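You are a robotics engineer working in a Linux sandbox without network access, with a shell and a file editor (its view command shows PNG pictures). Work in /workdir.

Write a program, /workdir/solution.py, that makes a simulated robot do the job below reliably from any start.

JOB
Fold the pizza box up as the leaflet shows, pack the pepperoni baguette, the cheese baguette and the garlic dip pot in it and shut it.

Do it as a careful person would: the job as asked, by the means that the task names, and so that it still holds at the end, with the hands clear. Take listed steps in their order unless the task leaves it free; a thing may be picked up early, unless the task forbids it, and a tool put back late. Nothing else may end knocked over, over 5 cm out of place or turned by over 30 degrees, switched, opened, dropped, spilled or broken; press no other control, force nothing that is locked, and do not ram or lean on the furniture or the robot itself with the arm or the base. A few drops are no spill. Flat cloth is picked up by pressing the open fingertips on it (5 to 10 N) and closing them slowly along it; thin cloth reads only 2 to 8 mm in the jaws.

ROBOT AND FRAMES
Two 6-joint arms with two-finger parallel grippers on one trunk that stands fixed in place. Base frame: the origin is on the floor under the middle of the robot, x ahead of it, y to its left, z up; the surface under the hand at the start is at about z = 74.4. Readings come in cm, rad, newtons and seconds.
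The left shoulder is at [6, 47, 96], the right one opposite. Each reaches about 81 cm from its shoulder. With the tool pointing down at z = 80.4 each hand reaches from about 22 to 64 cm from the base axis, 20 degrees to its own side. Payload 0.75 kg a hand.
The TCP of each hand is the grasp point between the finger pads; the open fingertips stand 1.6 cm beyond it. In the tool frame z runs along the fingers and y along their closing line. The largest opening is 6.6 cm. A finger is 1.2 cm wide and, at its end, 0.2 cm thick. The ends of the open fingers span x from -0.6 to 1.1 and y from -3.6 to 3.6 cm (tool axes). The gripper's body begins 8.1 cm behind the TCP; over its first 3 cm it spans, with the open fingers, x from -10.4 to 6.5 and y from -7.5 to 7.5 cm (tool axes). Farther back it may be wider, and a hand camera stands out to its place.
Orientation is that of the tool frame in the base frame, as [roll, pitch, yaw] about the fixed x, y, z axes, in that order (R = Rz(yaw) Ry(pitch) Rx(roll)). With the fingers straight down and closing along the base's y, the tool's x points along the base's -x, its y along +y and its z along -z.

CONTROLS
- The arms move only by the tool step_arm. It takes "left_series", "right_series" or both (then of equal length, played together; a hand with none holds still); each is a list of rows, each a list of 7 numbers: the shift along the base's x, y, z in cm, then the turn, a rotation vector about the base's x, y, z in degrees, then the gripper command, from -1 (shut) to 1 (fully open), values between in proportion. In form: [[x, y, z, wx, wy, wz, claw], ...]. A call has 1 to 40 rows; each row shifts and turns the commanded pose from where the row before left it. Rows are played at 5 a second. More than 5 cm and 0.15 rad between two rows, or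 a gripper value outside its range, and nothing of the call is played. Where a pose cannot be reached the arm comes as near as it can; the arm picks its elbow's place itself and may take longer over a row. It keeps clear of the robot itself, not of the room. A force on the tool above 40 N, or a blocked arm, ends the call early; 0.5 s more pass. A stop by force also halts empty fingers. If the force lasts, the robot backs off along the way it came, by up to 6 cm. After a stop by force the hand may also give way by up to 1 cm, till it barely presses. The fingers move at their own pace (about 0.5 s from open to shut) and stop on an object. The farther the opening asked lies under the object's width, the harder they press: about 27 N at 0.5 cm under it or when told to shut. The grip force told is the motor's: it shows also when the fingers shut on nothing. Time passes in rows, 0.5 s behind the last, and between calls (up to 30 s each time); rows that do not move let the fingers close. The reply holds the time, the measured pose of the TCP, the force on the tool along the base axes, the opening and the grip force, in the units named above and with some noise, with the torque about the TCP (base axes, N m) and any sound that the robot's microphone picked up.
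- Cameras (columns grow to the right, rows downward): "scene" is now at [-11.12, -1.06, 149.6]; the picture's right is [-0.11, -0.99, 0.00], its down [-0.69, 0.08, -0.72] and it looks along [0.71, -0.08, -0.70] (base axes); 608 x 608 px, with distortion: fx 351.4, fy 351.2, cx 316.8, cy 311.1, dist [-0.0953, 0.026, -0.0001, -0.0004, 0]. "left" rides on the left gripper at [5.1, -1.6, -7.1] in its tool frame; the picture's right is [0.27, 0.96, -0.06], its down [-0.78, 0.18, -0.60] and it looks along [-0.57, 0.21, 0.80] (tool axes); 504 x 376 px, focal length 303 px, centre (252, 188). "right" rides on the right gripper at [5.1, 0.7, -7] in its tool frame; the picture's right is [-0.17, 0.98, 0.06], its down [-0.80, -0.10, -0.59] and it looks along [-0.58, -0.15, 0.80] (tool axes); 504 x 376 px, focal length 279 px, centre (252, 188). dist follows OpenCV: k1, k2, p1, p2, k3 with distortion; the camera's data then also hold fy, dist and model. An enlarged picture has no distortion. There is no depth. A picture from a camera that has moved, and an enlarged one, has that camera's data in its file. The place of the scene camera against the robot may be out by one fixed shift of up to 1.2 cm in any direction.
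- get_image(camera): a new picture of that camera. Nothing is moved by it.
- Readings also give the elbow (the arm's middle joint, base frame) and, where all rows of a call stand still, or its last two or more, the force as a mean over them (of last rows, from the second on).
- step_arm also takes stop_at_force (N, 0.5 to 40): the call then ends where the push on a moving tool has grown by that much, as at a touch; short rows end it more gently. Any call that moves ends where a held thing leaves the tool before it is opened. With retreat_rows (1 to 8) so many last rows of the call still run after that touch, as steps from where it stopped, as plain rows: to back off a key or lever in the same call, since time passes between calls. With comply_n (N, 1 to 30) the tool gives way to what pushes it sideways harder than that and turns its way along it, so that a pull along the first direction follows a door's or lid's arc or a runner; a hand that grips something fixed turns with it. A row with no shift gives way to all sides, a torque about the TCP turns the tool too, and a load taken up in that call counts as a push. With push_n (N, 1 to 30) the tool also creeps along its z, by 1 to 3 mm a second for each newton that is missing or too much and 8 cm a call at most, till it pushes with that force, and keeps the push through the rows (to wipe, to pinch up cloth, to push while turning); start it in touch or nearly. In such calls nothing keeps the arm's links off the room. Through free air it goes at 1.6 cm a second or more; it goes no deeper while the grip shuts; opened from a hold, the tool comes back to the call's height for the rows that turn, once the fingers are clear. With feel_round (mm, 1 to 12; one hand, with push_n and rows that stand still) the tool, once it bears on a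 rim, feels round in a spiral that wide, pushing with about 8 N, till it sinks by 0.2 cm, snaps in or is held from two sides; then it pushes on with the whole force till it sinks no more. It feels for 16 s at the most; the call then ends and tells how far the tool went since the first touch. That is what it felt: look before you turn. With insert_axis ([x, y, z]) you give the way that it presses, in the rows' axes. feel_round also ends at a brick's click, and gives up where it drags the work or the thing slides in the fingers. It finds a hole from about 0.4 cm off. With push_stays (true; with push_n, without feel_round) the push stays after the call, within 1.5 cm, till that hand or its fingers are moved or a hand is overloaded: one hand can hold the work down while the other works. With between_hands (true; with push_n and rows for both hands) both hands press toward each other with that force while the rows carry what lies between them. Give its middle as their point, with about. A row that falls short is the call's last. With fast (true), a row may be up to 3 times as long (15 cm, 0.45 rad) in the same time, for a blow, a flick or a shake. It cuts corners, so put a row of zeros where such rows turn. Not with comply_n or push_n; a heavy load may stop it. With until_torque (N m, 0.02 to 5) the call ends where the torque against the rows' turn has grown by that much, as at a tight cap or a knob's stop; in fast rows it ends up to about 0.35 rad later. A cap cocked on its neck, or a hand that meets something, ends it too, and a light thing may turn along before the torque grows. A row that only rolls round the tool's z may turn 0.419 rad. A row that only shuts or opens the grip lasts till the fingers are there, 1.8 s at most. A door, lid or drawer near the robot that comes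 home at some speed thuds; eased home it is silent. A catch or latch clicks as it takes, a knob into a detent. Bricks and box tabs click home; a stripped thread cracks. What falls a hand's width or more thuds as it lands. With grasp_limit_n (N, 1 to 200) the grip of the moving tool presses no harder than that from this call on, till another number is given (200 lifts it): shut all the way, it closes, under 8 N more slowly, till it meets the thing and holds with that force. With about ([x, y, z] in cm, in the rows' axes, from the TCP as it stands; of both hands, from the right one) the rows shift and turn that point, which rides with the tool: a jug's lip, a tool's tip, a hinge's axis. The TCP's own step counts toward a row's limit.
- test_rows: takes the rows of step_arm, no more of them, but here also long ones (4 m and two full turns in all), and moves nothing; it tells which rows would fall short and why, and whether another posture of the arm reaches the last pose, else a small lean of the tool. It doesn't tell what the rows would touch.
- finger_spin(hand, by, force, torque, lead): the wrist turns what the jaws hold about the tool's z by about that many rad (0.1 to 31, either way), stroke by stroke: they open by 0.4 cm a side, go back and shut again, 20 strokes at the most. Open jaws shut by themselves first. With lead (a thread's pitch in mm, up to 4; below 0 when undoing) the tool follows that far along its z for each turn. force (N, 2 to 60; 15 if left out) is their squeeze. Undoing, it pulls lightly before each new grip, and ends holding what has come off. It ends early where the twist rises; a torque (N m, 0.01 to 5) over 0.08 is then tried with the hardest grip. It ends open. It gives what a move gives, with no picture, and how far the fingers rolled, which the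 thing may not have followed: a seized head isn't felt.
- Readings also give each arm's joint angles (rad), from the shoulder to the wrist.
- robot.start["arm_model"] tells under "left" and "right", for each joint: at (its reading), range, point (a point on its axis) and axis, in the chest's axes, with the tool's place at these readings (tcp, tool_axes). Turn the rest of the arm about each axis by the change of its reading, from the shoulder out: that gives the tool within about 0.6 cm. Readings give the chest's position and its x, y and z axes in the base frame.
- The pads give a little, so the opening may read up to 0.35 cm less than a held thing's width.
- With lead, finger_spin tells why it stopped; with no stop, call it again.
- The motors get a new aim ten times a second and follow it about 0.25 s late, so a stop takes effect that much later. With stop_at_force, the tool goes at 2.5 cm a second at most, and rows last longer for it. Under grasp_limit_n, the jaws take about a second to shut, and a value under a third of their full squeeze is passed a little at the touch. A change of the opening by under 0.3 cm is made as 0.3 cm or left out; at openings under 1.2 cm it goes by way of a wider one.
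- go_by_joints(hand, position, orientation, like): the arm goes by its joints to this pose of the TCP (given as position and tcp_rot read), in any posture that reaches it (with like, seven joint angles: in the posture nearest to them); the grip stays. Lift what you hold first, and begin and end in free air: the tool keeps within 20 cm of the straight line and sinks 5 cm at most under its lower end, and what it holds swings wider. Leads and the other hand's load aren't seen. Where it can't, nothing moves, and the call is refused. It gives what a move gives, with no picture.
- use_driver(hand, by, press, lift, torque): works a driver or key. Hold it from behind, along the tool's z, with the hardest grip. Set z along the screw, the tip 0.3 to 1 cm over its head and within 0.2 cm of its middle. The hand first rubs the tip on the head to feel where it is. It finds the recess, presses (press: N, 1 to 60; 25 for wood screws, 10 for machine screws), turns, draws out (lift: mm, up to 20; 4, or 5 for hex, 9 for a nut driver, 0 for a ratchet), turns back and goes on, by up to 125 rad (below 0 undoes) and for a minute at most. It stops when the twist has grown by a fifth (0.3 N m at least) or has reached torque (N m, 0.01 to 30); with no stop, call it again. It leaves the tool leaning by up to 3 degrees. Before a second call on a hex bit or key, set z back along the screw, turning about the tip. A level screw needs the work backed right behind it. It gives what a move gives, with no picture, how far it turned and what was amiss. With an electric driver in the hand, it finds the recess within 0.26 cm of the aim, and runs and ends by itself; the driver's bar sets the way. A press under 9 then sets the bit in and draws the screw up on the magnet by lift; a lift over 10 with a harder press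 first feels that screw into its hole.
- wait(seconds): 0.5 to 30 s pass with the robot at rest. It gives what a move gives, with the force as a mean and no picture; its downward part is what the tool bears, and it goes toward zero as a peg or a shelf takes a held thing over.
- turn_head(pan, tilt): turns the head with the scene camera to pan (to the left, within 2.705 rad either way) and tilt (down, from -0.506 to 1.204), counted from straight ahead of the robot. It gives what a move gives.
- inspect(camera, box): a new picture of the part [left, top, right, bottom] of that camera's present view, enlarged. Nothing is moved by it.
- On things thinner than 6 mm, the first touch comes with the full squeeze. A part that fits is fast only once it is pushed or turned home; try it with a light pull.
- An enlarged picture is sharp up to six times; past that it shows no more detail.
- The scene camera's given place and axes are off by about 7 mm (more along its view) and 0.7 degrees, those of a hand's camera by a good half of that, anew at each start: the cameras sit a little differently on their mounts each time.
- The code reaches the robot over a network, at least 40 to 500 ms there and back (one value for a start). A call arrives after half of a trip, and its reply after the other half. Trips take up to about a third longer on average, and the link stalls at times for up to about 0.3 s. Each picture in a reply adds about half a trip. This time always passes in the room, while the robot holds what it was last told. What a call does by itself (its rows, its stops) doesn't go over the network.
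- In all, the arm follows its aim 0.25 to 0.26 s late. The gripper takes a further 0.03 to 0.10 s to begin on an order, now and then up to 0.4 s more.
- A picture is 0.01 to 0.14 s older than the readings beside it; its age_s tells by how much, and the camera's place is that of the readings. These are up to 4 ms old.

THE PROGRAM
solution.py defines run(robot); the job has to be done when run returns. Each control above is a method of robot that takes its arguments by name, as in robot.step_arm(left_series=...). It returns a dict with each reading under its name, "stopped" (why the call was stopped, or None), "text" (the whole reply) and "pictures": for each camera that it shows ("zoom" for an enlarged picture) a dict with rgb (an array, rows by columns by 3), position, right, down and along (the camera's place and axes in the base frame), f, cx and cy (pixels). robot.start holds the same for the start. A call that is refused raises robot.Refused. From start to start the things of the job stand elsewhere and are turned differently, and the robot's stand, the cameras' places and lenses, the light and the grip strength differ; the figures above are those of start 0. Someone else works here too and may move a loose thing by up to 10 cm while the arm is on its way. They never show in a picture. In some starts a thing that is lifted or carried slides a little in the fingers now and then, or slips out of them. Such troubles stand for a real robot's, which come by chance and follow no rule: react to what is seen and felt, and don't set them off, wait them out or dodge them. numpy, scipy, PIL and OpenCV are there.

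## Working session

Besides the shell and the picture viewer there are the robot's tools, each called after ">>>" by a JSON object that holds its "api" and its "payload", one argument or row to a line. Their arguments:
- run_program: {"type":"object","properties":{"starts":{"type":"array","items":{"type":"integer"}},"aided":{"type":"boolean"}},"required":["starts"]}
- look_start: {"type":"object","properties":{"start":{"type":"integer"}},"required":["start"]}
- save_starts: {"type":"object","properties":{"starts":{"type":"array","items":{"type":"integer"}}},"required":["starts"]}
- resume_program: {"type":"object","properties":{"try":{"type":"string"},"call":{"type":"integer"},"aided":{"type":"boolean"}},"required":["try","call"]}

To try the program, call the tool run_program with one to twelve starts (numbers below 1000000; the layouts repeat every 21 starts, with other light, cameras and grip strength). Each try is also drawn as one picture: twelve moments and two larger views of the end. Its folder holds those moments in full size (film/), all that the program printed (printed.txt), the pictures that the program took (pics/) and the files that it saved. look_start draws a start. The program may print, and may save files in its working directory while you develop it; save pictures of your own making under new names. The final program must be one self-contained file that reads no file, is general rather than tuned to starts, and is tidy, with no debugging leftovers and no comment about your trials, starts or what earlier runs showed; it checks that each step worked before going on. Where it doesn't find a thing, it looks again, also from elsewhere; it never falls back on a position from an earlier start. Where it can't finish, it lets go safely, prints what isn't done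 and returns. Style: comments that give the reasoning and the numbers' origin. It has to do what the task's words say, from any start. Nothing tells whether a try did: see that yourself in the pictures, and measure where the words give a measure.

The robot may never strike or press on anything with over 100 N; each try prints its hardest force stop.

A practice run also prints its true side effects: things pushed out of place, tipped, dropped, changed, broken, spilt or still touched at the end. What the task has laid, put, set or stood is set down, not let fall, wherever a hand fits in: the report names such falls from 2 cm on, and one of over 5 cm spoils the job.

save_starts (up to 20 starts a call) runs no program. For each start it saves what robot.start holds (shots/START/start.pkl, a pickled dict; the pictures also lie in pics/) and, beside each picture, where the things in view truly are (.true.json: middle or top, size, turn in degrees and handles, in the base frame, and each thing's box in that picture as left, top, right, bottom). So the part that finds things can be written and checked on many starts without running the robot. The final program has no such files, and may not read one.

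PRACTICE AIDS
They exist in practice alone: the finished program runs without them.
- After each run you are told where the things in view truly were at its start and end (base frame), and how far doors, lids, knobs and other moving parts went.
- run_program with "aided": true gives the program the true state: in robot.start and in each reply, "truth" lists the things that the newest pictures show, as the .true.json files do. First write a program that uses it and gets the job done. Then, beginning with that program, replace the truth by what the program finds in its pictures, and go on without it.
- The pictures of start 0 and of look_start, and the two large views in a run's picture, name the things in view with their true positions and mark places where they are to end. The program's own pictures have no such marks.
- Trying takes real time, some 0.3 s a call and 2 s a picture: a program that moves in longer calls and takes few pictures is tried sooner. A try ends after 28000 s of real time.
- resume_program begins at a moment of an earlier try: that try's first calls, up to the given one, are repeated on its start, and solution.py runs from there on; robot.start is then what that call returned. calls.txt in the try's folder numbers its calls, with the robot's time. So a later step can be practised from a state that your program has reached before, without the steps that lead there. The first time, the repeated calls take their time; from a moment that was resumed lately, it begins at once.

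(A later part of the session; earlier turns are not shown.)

View /workdir/runs/066_start118/film.png

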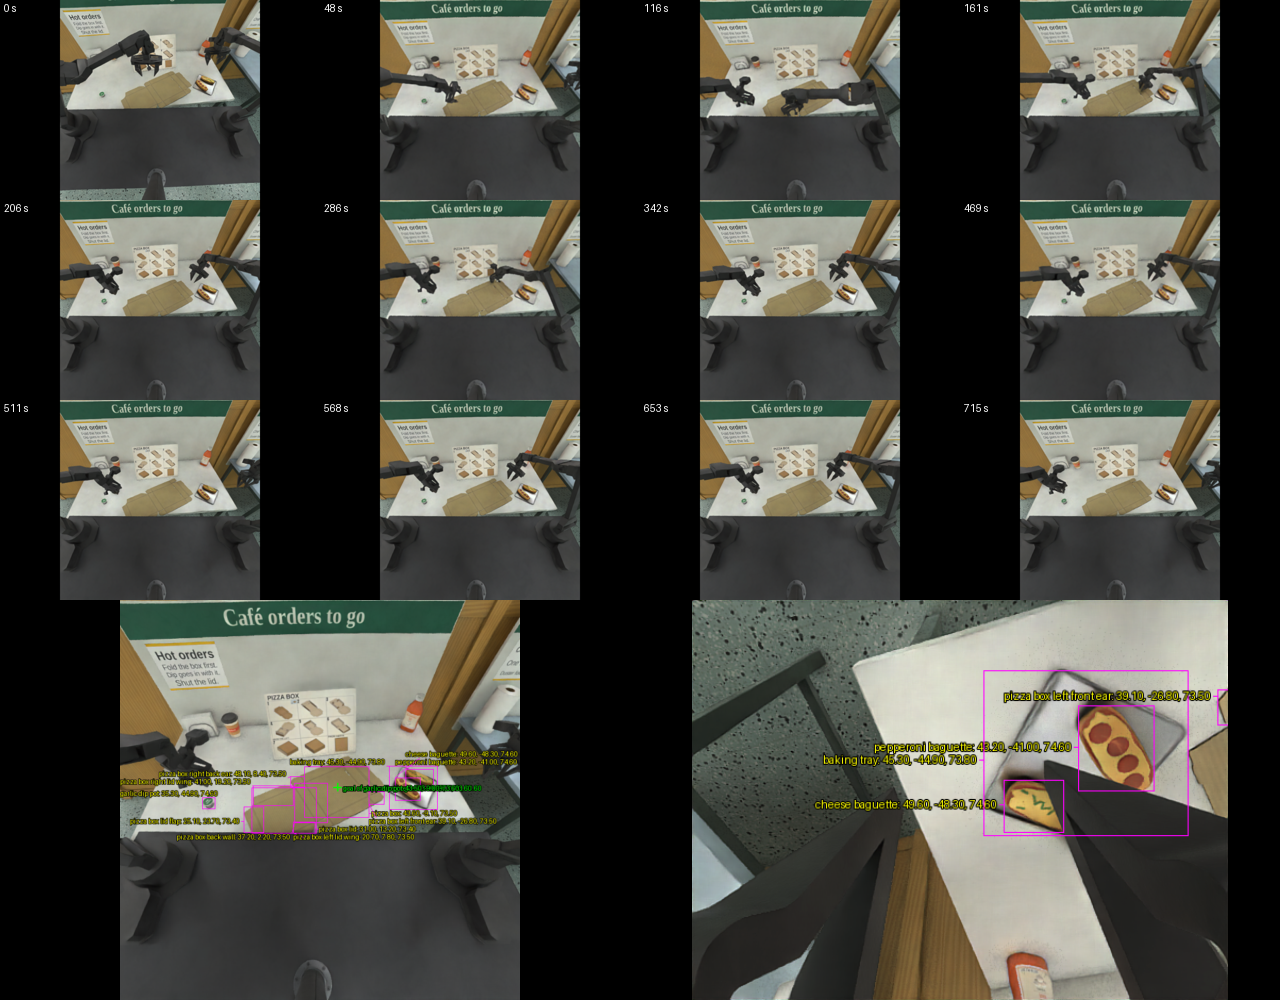

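```bash
cd /workdir && cat src/a_arm.py src/d_rig.py
```

```text
import copy
from collections import namedtuple
from contextlib import suppress
from functools import partial
from itertools import product

import cv2
import numpy as np
from scipy.spatial.distance import cdist
from scipy.spatial.transform import Rotation

HANDS = ("left", "right")
X, Y, Z = np.eye(3)


class Failed(Exception):
    """A step of the job could not be done."""


class Retry(Exception):
    """This go at a step has gone amiss; let go, look and begin it again."""


def rot(vector):
    """Matrix of a rotation vector (rad)."""
    return cv2.Rodrigues(np.asarray(vector, float))[0]


def turn(axis, degrees):
    return rot(np.radians(degrees) * np.asarray(axis, float))


def rotvec(matrix):
    return Rotation.from_matrix(matrix).as_rotvec()


def unit(vector):
    return np.asarray(vector, float) / np.linalg.norm(vector)


# ------------------------------------------------------------------ the arms

# Lengths (cm) and the upper arm's crank (rad), from robot.start["arm_model"].
SHOULDER = {"left": np.array([6.0, 47.0, 96.0]), "right": np.array([6.0, -47.0, 96.0])}
UPPER_ARM, CRANK, FOREARM, HAND = 30.585, 0.196, 30.0, 19.97
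LOWER_LIMIT = np.array([-3.05, -1.81, 0.03, -3.05, -1.83, -3.05])
UPPER_LIMIT = np.array([3.05, 1.22, 3.10, 3.05, 2.19, 3.05])
# All poses below are those of the point midway between the fingertips. This is
# its place in the tool frame, as the hand cameras see the fingers' ends.
TIP = np.array([0.25, 0.0, 1.52])
OPEN = 6.6
# The soft joints' stiffness (N m/rad), from the lag between command and reading.
STIFFNESS = np.array([65.0, 180.0, 182.0, 24.0, 78.0, 10.0])


def friction_limits(q):
    """Motor torques (N m) that turn the joints back and on; the shoulder's grow with its load."""
    load = max(np.sin(q[1] + CRANK), 0)
    return (-np.array([0.2, 1.63 + 2.65 * load, 1.4, 0.09, 0.3, 0.04]),
            np.array([0.2, 0.82 + 1.3 * load, 1.2, 0.09, 0.3, 0.04]))


def forward(hand, q):
    """TCP, tool axes and Jacobian (per metre) at the joint angles q."""
    waist = rot(q[0] * Z)
    elbow = SHOULDER[hand] + waist @ rot((q[1] + CRANK) * Y)[:, 2] * UPPER_ARM
    fore = waist @ rot((q[1] + q[2]) * Y)
    wrist = elbow + fore[:, 2] * FOREARM
    rolled = fore @ rot(q[3] * Z)
    axes = rolled @ rot(q[4] * Y) @ rot(q[5] * Z)
    tcp = wrist + axes[:, 2] * HAND
    joint_axes = np.array([Z, waist[:, 1], waist[:, 1], fore[:, 2], rolled[:, 1], axes[:, 2]])
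    levers = tcp - np.array([SHOULDER[hand], SHOULDER[hand], elbow, wrist, wrist, wrist])
    return tcp, axes, np.vstack([np.cross(joint_axes, levers / 100).T, joint_axes.T])


def inverse(hand, tcp, axes):
    """Joint angles with the elbow up; beyond its reach the arm comes out straight."""
    wrist = tcp - axes[:, 2] * HAND - SHOULDER[hand]
    cosine = (wrist @ wrist - UPPER_ARM ** 2 - FOREARM ** 2) / (2 * UPPER_ARM * FOREARM)
    bend = np.arccos(np.clip(cosine, -1, 1))
    waist = np.arctan2(wrist[1], wrist[0])
    upper = np.arctan2(np.hypot(*wrist[:2]), wrist[2]) - np.arctan2(
        FOREARM * np.sin(bend), UPPER_ARM + FOREARM * np.cos(bend))
    m = (rot(waist * Z) @ rot((upper + bend) * Y)).T @ axes
    return np.array([waist, upper - CRANK, bend + CRANK, np.arctan2(m[1, 2], m[0, 2]),
                     np.arccos(np.clip(m[2, 2], -1, 1)), np.arctan2(m[2, 1], -m[2, 0])])


class Arm:
    """One arm: where its fingertips truly are, and the rows that take them along a path."""

    def __init__(self, name):
        self.name = name
        # True less read: six joint angles, the arm's place, the camera's place and turn, the fingertips' place.
        self.errors = np.zeros(18)
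        self.flip = 1                   # -1 while the hand works turned half round its fingers' axis
        self.width = OPEN               # the opening last asked for
        self.push = np.zeros(3)         # the force last asked for
        self.friction = np.zeros(6)
        self.aim = self.command = None

    def read(self, reply):
        self.tcp = np.array(reply[self.name + "_position"])
        self.axes = Rotation.from_euler("xyz", reply[self.name + "_tcp_rot"]).as_matrix()
        self.q = inverse(self.name, self.tcp, self.axes)
        self.opening = reply[self.name + "_grip_width"]
        self.force = np.array(reply[self.name + "_contact_force"])
        self.moment = np.array(reply[self.name + "_ft_torque"])
        # The force reading is the torque of the first three motors, carried to the wrist.
        jacobian = forward(self.name, self.q)[2]
        at_wrist = jacobian[:3, :3].T - np.cross(jacobian[3:, :3].T, self.axes[:, 2] * HAND / 100)
        self.torque = -at_wrist @ self.force

    def pose(self):
        """True place of the fingertips' middle, and the true tool axes."""
        tcp, axes, _ = forward(self.name, self.q + self.errors[:6])
        return tcp + self.errors[6:9] + axes @ (TIP + self.errors[15:]), axes

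    def joints(self, tip, axes):
        """The readings at which the fingertips truly have this pose."""
        return inverse(self.name, tip - axes @ (TIP + self.errors[15:]) - self.errors[6:9], axes) - self.errors[:6]

    def command_for(self, q, torque):
        """The pose to command so that the joints rest at q while they exert this torque."""
        return forward(self.name, q + torque / STIFFNESS)[:2]

    def carry_on(self):
        """Plan on from the measured pose, keeping up whatever force holds the hand there."""
        self.aim = self.pose()
        self.command = self.command_for(self.q, self.friction + forward(self.name, self.q)[2][:3].T @ self.push)

    def relax(self):
        """Plan on from the measured pose, and let the next row take the force off."""
        self.aim = self.pose()
        torque = np.r_[self.torque, self.friction[3:]]
        # The waist has next to no friction: what it reads unloaded is noise (0.3 N m).
        torque[0] *= abs(torque[0]) > 0.8
        self.command = self.command_for(self.q, torque)
        self.friction = np.clip(torque, *friction_limits(self.q))
        self.push = np.zeros(3)

    def rows(self, samples):
        """Rows for step_arm. Each joint is led by its friction and by the force asked for."""
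        rows, before = [], self.joints(*self.aim)
        for tip, axes, width, push in samples:
            q = self.joints(tip, axes)
            # A joint that has to move 2 mrad (1 mm at the hand) gets the whole lead.
            low, high = friction_limits(q)
            self.friction = np.clip(self.friction + (q - before) / 0.002 * (high - low), low, high)
            command = self.command_for(q, self.friction + forward(self.name, q)[2][:3].T @ push)
            row = np.r_[command[0] - self.command[0], np.degrees(rotvec(command[1] @ self.command[1].T))]
            # step_arm takes 5 cm and 8.6 degrees to a row.
            parts = int(np.ceil(max(np.linalg.norm(row[:3]) / 4.9, np.linalg.norm(row[3:]) / 8.5, 1)))
            rows += [[*(row / parts).tolist(), float(np.clip(2 * width / OPEN - 1, -1, 1))]] * parts
            self.aim, self.command, self.width, self.push, before = (tip, axes), command, width, push, q
        return rows


class Path:
    """The way of one hand, one sample to a row: fingertips, axes, opening, force exerted."""

    def __init__(self, arm):
        self.arm = arm
        self.tip, self.axes = arm.aim
        self.width, self.push = arm.width, arm.push
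        self.samples = []

    def to(self, tip=None, axes=None, width=None, push=None, step=2.5, rows=1):
        """Go straight on, by at most `step` cm and 0.12 rad a row."""
        tip = self.tip if tip is None else np.asarray(tip, float)
        axes = self.axes if axes is None else axes
        width = self.width if width is None else width
        push = self.push if push is None else np.asarray(push, float)
        spin = rotvec(axes @ self.axes.T)
        count = int(np.ceil(max(rows, np.linalg.norm(tip - self.tip) / step, np.linalg.norm(spin) / 0.12)))
        for t in np.arange(1, count + 1) / count:
            self.samples.append((self.tip + t * (tip - self.tip), rot(t * spin) @ self.axes,
                                 self.width + t * (width - self.width), self.push + t * (push - self.push)))
        self.tip, self.axes, self.width, self.push = tip, axes, width, push
        return self

    def swing(self, tip, axes, width=None):
        """Go straight on in free air, rolling the wrist the way that stays within its range."""
        first, last = self.arm.joints(self.tip, self.axes), self.arm.joints(tip, axes)
        roll = last[5] - first[5]
        start, start_axes = self.tip, self.axes
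        lean = rotvec(axes @ rot(-roll * Z) @ start_axes.T)
        count = int(np.ceil(max(1, np.linalg.norm(tip - start) / 3, (abs(roll) + np.linalg.norm(lean)) / 0.118)))
        for t in np.arange(1, count + 1) / count:
            self.to(start + t * (tip - start), rot(t * lean) @ start_axes @ rot(t * roll * Z), width, step=3.1)
        return self


# ------------------------------------------------- moving in the box's frame

# A pose of a hand in the box frame. `point` is the place of one fingertip (finger = -1 or 1
# along the attitude's y) or of their middle (0), `push` the force that the hand is to exert,
# and `shut` has the jaws squeeze while what they hold keeps them `width` apart.
Spot = namedtuple("Spot", "point attitude width finger push shut", defaults=(0, (0, 0, 0), False))

# Corners of the hand from its fingertips (tool axes): the finger rail, the bracket, the camera, the wrist.
HULL = np.array([(x, y, z) for z in (-9.6, -12.6)
                 for x, y in ((2, 7.5), (2, -7.5), (-2, 7.5), (-2, -7.5), (2, 0), (-6, 0), (-10.6, 2), (-10.6, -2))]
                + [(6.3, 2.5, -8), (6.3, -2.5, -8), (0, 0, -17), (0, 0, -21.5)])
# The robot's deck ends at x = 17.7 and z = 83.3; its own guard wants 3.5 cm more.
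DECK_X, DECK_Z = 21.2, 86.8
DOWN = np.diag([-1.0, 1.0, -1.0])


def jaws_x(lean=0.0, yaw=0.0, tilt=0.0):
    """Jaws closing along the box's x; with lean > 0 the fingers point toward the lid's end."""
    return turn(Z, yaw) @ turn(Y, tilt) @ turn(X, lean) @ np.array([Y, X, -Z]).T


def jaws_y(lean=0.0, tilt=0.0):
    """Jaws closing along the box's y; with tilt < 0 the fingers point away from the robot."""
    return turn(X, lean) @ turn(Y, tilt) @ DOWN


def between(lower, upper, push=(0, 0, 0)):
    """The spot that has a fingertip at each of two points, the second nearer to the lid's end."""
    _, y, z = np.subtract(upper, lower)
    return Spot(np.asarray(lower, float), jaws_y(np.degrees(np.arctan2(z, y))), np.hypot(y, z), -1, push)


class Rig:
    """The robot, with what it has found out about its arms, its camera and the box."""

    def __init__(self, robot):
        self.robot = robot
        self.arms = [Arm(hand) for hand in HANDS]
        self.box = self.overview = self.table = None
        self.engaged = []               # the hands at the box, in the order of their coming
        self.camera_tilt = np.eye(3)    # turns the scene camera's given axes to its true ones
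        self.untouched = False          # no hand has gone to the box since the last look at it
        self.clicks = 0
        self.take(robot.start)
        for arm in self.arms:
            arm.relax()

    @property
    def front(self):
        """The arm at the end of the front wall."""
        return self.arms[self.box.lid_side > 0]

    @property
    def rear(self):
        """The arm at the end of the lid."""
        return self.arms[self.box.lid_side < 0]

    def fold(self, crease):
        return self.box.angles[crease]

    def take(self, reply):
        for arm in self.arms:
            arm.read(reply)
        self.clicks += str(reply.get("heard")).count("click")
        return reply

    def wait(self, seconds):
        self.take(self.robot.wait(seconds=seconds))

    def play(self, *paths, **options):
        """Play the paths together; tell whether they ran to their end."""
        series = {path.arm.name + "_series": path.arm.rows(path.samples) for path in paths}
        count = max(map(len, series.values()))
        for rows in series.values():
            rows += [[0.0] * 6 + rows[-1][6:]] * (count - len(rows))
        for first in range(0, count, 40):
            reply = self.take(self.robot.step_arm(
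                **{name: rows[first:first + 40] for name, rows in series.items()}, **options))
            if reply["stopped"] or any("out of reach" in key for key in reply):
                for arm in self.arms:
                    push = arm.push
                    if arm.name + "_series" in series:
                        arm.relax()
                    elif reply["stopped"] and push.any():
                        # A stop takes the force off the holding hand as well.
                        arm.relax()
                        self.play(Path(arm).to(push=push, rows=3))
                return False
        return True

    def pose(self, spot, flip):
        """A spot as a sample of a path in the room."""
        tip = self.box.place(spot.point - spot.finger * spot.width / 2 * spot.attitude[:, 1])
        axes = self.box.basis @ spot.attitude * (flip, flip * self.box.lid_side, 1)
        return tip, axes, 0.0 if spot.shut else spot.width, self.box.basis @ spot.push

    def spot(self, arm, finger=0):
        """Where the hand is aimed now, with the opening that it has."""
        attitude = self.box.basis.T @ arm.aim[1] * (arm.flip, arm.flip * self.box.lid_side, 1)
        return Spot(self.box.local(arm.aim[0]) + finger * arm.opening / 2 * attitude[:, 1], attitude,
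                    arm.opening, finger, arm.push @ self.box.basis, arm.width == 0)

    def miss(self, arm, spot):
        """How far the hand is from a spot."""
        return np.linalg.norm(arm.pose()[0] - self.pose(spot, arm.flip)[0])

    def strain(self, arm, tip, axes, floor=1.7, walls=None):
        """By about how many cm a pose overstretches the arm or brings the hand too near to something."""
        q, hull = arm.joints(tip, axes), tip + HULL @ axes.T
        ground = self.box.origin[2]
        if walls is not None:
            ground = np.where(cdist(hull[:, :2], walls[:, :2]) < 2.5, walls[:, 2], ground).max(1)
        other_tip, other_axes = self.arms[arm is self.arms[0]].pose()
        stretch = np.linalg.norm(hull[-1] - arm.errors[6:9] - SHOULDER[arm.name])
        return np.maximum([
            # As the arm straightens, its joints' friction reads as ever more force and sets off stops.
            0.05 * (stretch - 54), stretch - 58.5, 20 * (q[1] - 1.18),
            # With the hand in line with the forearm, the wrist would have to spin.
            10 * (0.35 - q[4]), 10 * (q[4] - 2.1), 10 * (abs(q[3]) - 2.9), 10 * (abs(q[5]) - 2.75),
            np.minimum(DECK_X + arm.errors[6] - hull[:, 0], DECK_Z + arm.errors[8] - hull[:, 2]).max(),
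            (ground + floor - hull[:, 2]).max(),
            3.7 - cdist(hull, other_tip + HULL @ other_axes.T).min()], 0).sum()

    def choose(self, arm, way, *choices, flips=(1, -1), walls=None):
        """The arguments, one of each list of choices (best first), for which the arm can follow way(*arguments)."""
        best = np.inf, None, None
        for ranks in sorted(product(*(range(len(options)) for options in choices)), key=sum):
            if 0.2 * sum(ranks) >= best[0]:
                break
            arguments = [options[rank] for options, rank in zip(choices, ranks)]
            for flip in flips:
                poses = [self.pose(spot, flip)[:2] for spot in way(*arguments)]
                # Other things being equal, the bracket stays off the far side, where the leaflet stands.
                farthest = max(self.box.local(tip + HULL @ axes.T)[:, 0].max() for tip, axes in poses)
                cost = (3 * max(self.strain(arm, *pose, walls=walls) for pose in poses) + 0.2 * sum(ranks)
                        + 0.02 * np.clip(farthest - 15, 0, 10) + 0.01 * abs(arm.joints(*poses[0])[5]))
                if cost < best[0]:
                    best = cost, arguments, flip
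        arm.flip = best[2]
        return best[1]

    def go(self, arm, *spots, step=0.8, rows=1, fresh=True, **options):
        """Go through the spots; if fresh, from where the hand is measured to be, which makes up for its lag."""
        if fresh:
            arm.carry_on()
        path = Path(arm)
        for spot in spots:
            path.to(*self.pose(spot, arm.flip), step=step, rows=rows)
        return self.play(path, **options)

    def settle(self, arm, spot, within=0.25):
        """Go to a spot, and correct until the hand is there."""
        # More than 1.5 cm is not the arm's lag: something is in the way, and is not to be forced.
        for _ in range(3):
            if not self.go(arm, spot, step=0.6) or not within < self.miss(arm, spot) < 1.5:
                break
        if self.miss(arm, spot) > within + 0.7:
            raise Retry(f"the {arm.name} hand does not get to its place")

    def travel(self, arm, tip, axes, width, height):
        """Rise to a height over the table, and swing over to above a pose."""
        level = self.box.origin[2] + height
        arm.relax()
        path = Path(arm)
        if path.tip[2] < level:
            path.to([*path.tip[:2], level])
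        self.play(path.swing(np.array([*tip[:2], max(level, tip[2])]), axes, width))

    def approach(self, arm, spot, height=11.0):
        """Come down on a spot from above."""
        tip, axes, width, _ = self.pose(spot, arm.flip)
        self.travel(arm, tip, axes, width, height)
        if self.untouched and not self.box_is_there():
            raise Retry("the box is no longer where it was seen")
        self.untouched = False
        self.engaged += [arm] * (arm not in self.engaged)
        self.go(arm, spot, step=1.5)
        if self.miss(arm, spot) > 1.2:
            raise Retry(f"the {arm.name} hand does not get to its place")

    def bear_down(self, arm, push):
        """With the fingers resting lightly on something, press on it."""
        arm.relax()
        self.play(Path(arm).to(push=self.box.basis @ push, rows=2))

    def hold(self, arm, x, y, leans, width=4.0, push=(0, 0, -15)):
        """Press the card on the table. The hand leans back toward its own arm, out of the other's way."""
        own = 1 if arm is self.front else -1

        def way(lean, yaw):
            return [Spot((x, y, z), jaws_x(own * lean, -own * yaw), width) for z in (2, 0.6)]

        above, on = way(*self.choose(arm, way, leans, (0, 10, 20, 30)))
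        self.approach(arm, above)
        self.go(arm, on, on._replace(push=(0, 0, -6)), step=0.5, rows=2)
        self.bear_down(arm, push)

    def pinch(self, arm, spot, thickness=CARD):
        """Shut the jaws at a spot and make sure that they hold card; the pads give by about 0.1 cm."""
        self.settle(arm, spot)
        self.go(arm, spot._replace(shut=True), rows=4)
        if not 0.08 < arm.opening < thickness + 0.4:
            raise Retry(f"the {arm.name} hand has not got the card")

    def withdraw(self, arm, width=None, back=0.0, up=7.0):
        """Take the force off, open, and draw back along the fingers and upward."""
        arm.relax()
        self.play(Path(arm).to(rows=2).to(width=width, rows=3))
        # A limit on the grip is lifted only now that the jaws are open.
        tip, axes = arm.aim
        self.play(Path(arm).to(tip - back * axes[:, 2] + up * Z, width=width, step=1.5), grasp_limit_n=200)
        self.engaged = [other for other in self.engaged if other is not arm]

    def park(self):
        """Let go, and take the hands out to the sides, where they hide nothing from the scene camera."""
        for arm in self.engaged[::-1]:
            self.withdraw(arm, width=min(arm.opening + 2, OPEN) if arm.width == 0 else None, back=1, up=6)
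        level = np.vstack(self.box.corners())[:, 2].max() + 6 if self.box else 0
        paths = []
        for arm, s in zip(self.arms, (1, -1)):
            rest = np.array([28, s * 58, 99])
            arm.relax()
            path = Path(arm)
            if np.linalg.norm(path.tip - rest) > 5:
                paths.append(path.to([*path.tip[:2], max(path.tip[2], level, 87)]).swing(rest, DOWN))
        if paths:
            self.play(*paths)

    def picture(self, camera):
        picture = Picture(self.robot.get_image(camera=camera)["pictures"][camera])
        return picture.seen_from(picture.position, self.camera_tilt @ picture.axes) if camera == "scene" else picture

    def close_up(self, margin=16):
        """An enlarged picture of the box, with room round it for any panel that may still lie flat."""
        flat = Box(self.box.origin, self.box.yaw, self.box.lid_side)
        return self.enlarged(np.vstack(self.box.corners() + flat.corners()), margin)

    def enlarged(self, points, margin=0):
        pixels = self.overview.project(points)
        corners = np.clip([pixels.min(0) - margin, pixels.max(0) + margin], 0, self.overview.light.shape[::-1])
        picture = Picture(self.robot.inspect(camera="scene", box=corners.astype(int).ravel().tolist())["pictures"]["zoom"])
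        return picture.seen_from(picture.position, self.camera_tilt @ picture.axes)

    def box_is_there(self):
        return fit_box(self.close_up(), self.box, (3,))[0] > 0.4

    def expect(self, angles):
        self.box = self.box.moved(angles=angles)

    def survey(self, *groups):
        """Measure where the box lies. Each group maps creases to the folds that they may have."""
        for attempt in range(3):
            picture, box = self.close_up(16 + 50 * attempt), self.box
            if attempt:
                box = search(picture, box, range(-24 * attempt, 24 * attempt + 1, 2), 14)
            box = fit_box(picture, box, (14, 7, 4))[1]
            for group in groups:
                box = likeliest(picture, [box.moved(angles=zip(group, folds)) for folds in product(*group.values())])
            fit, box = fit_box(picture, box, (6, 3, 3))
            if fit > 0.6:
                self.box, self.untouched = box, True
                return
        raise Failed("the box cannot be made out")

    def step_back(self, *groups):
        """Take the hands away and see what has come of their work."""
        self.park()
        self.survey(*(() if self.untouched else groups))

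    def make_room_for(self, move):
        """Drag the box to where a move can be made, unless it goes nearly as well where the box lies."""
        for _ in range(4):
            self.table = Table(self.picture("scene"), self.box)
            goal = best_place(self, move)
            if goal is self.box:
                return
            self.attempt(partial(drag_box, goal=goal))

    def attempt(self, move, *groups):
        """Make a move and look; tell whether the move went through to its end."""
        try:
            move(self)
            through = True
        except Retry as trouble:
            print(f"Letting go and looking again: {trouble}.")
            through = False
        self.step_back(*groups)
        return through

    def perform(self, move, *groups):
        self.make_room_for(move)
        return self.attempt(move, *groups)

    def until(self, crease, least, move, *groups, tries=4, before=None):
        """Repeat a move till the crease is seen to rest at `least` degrees or more."""
        for _ in range(tries):
            if self.fold(crease) >= least:
                return
            if before:
                before(self)
            self.perform(move, *groups)
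        if self.fold(crease) < least:
            raise Failed(f"the {crease} stays at {self.fold(crease):.0f} degrees")
```

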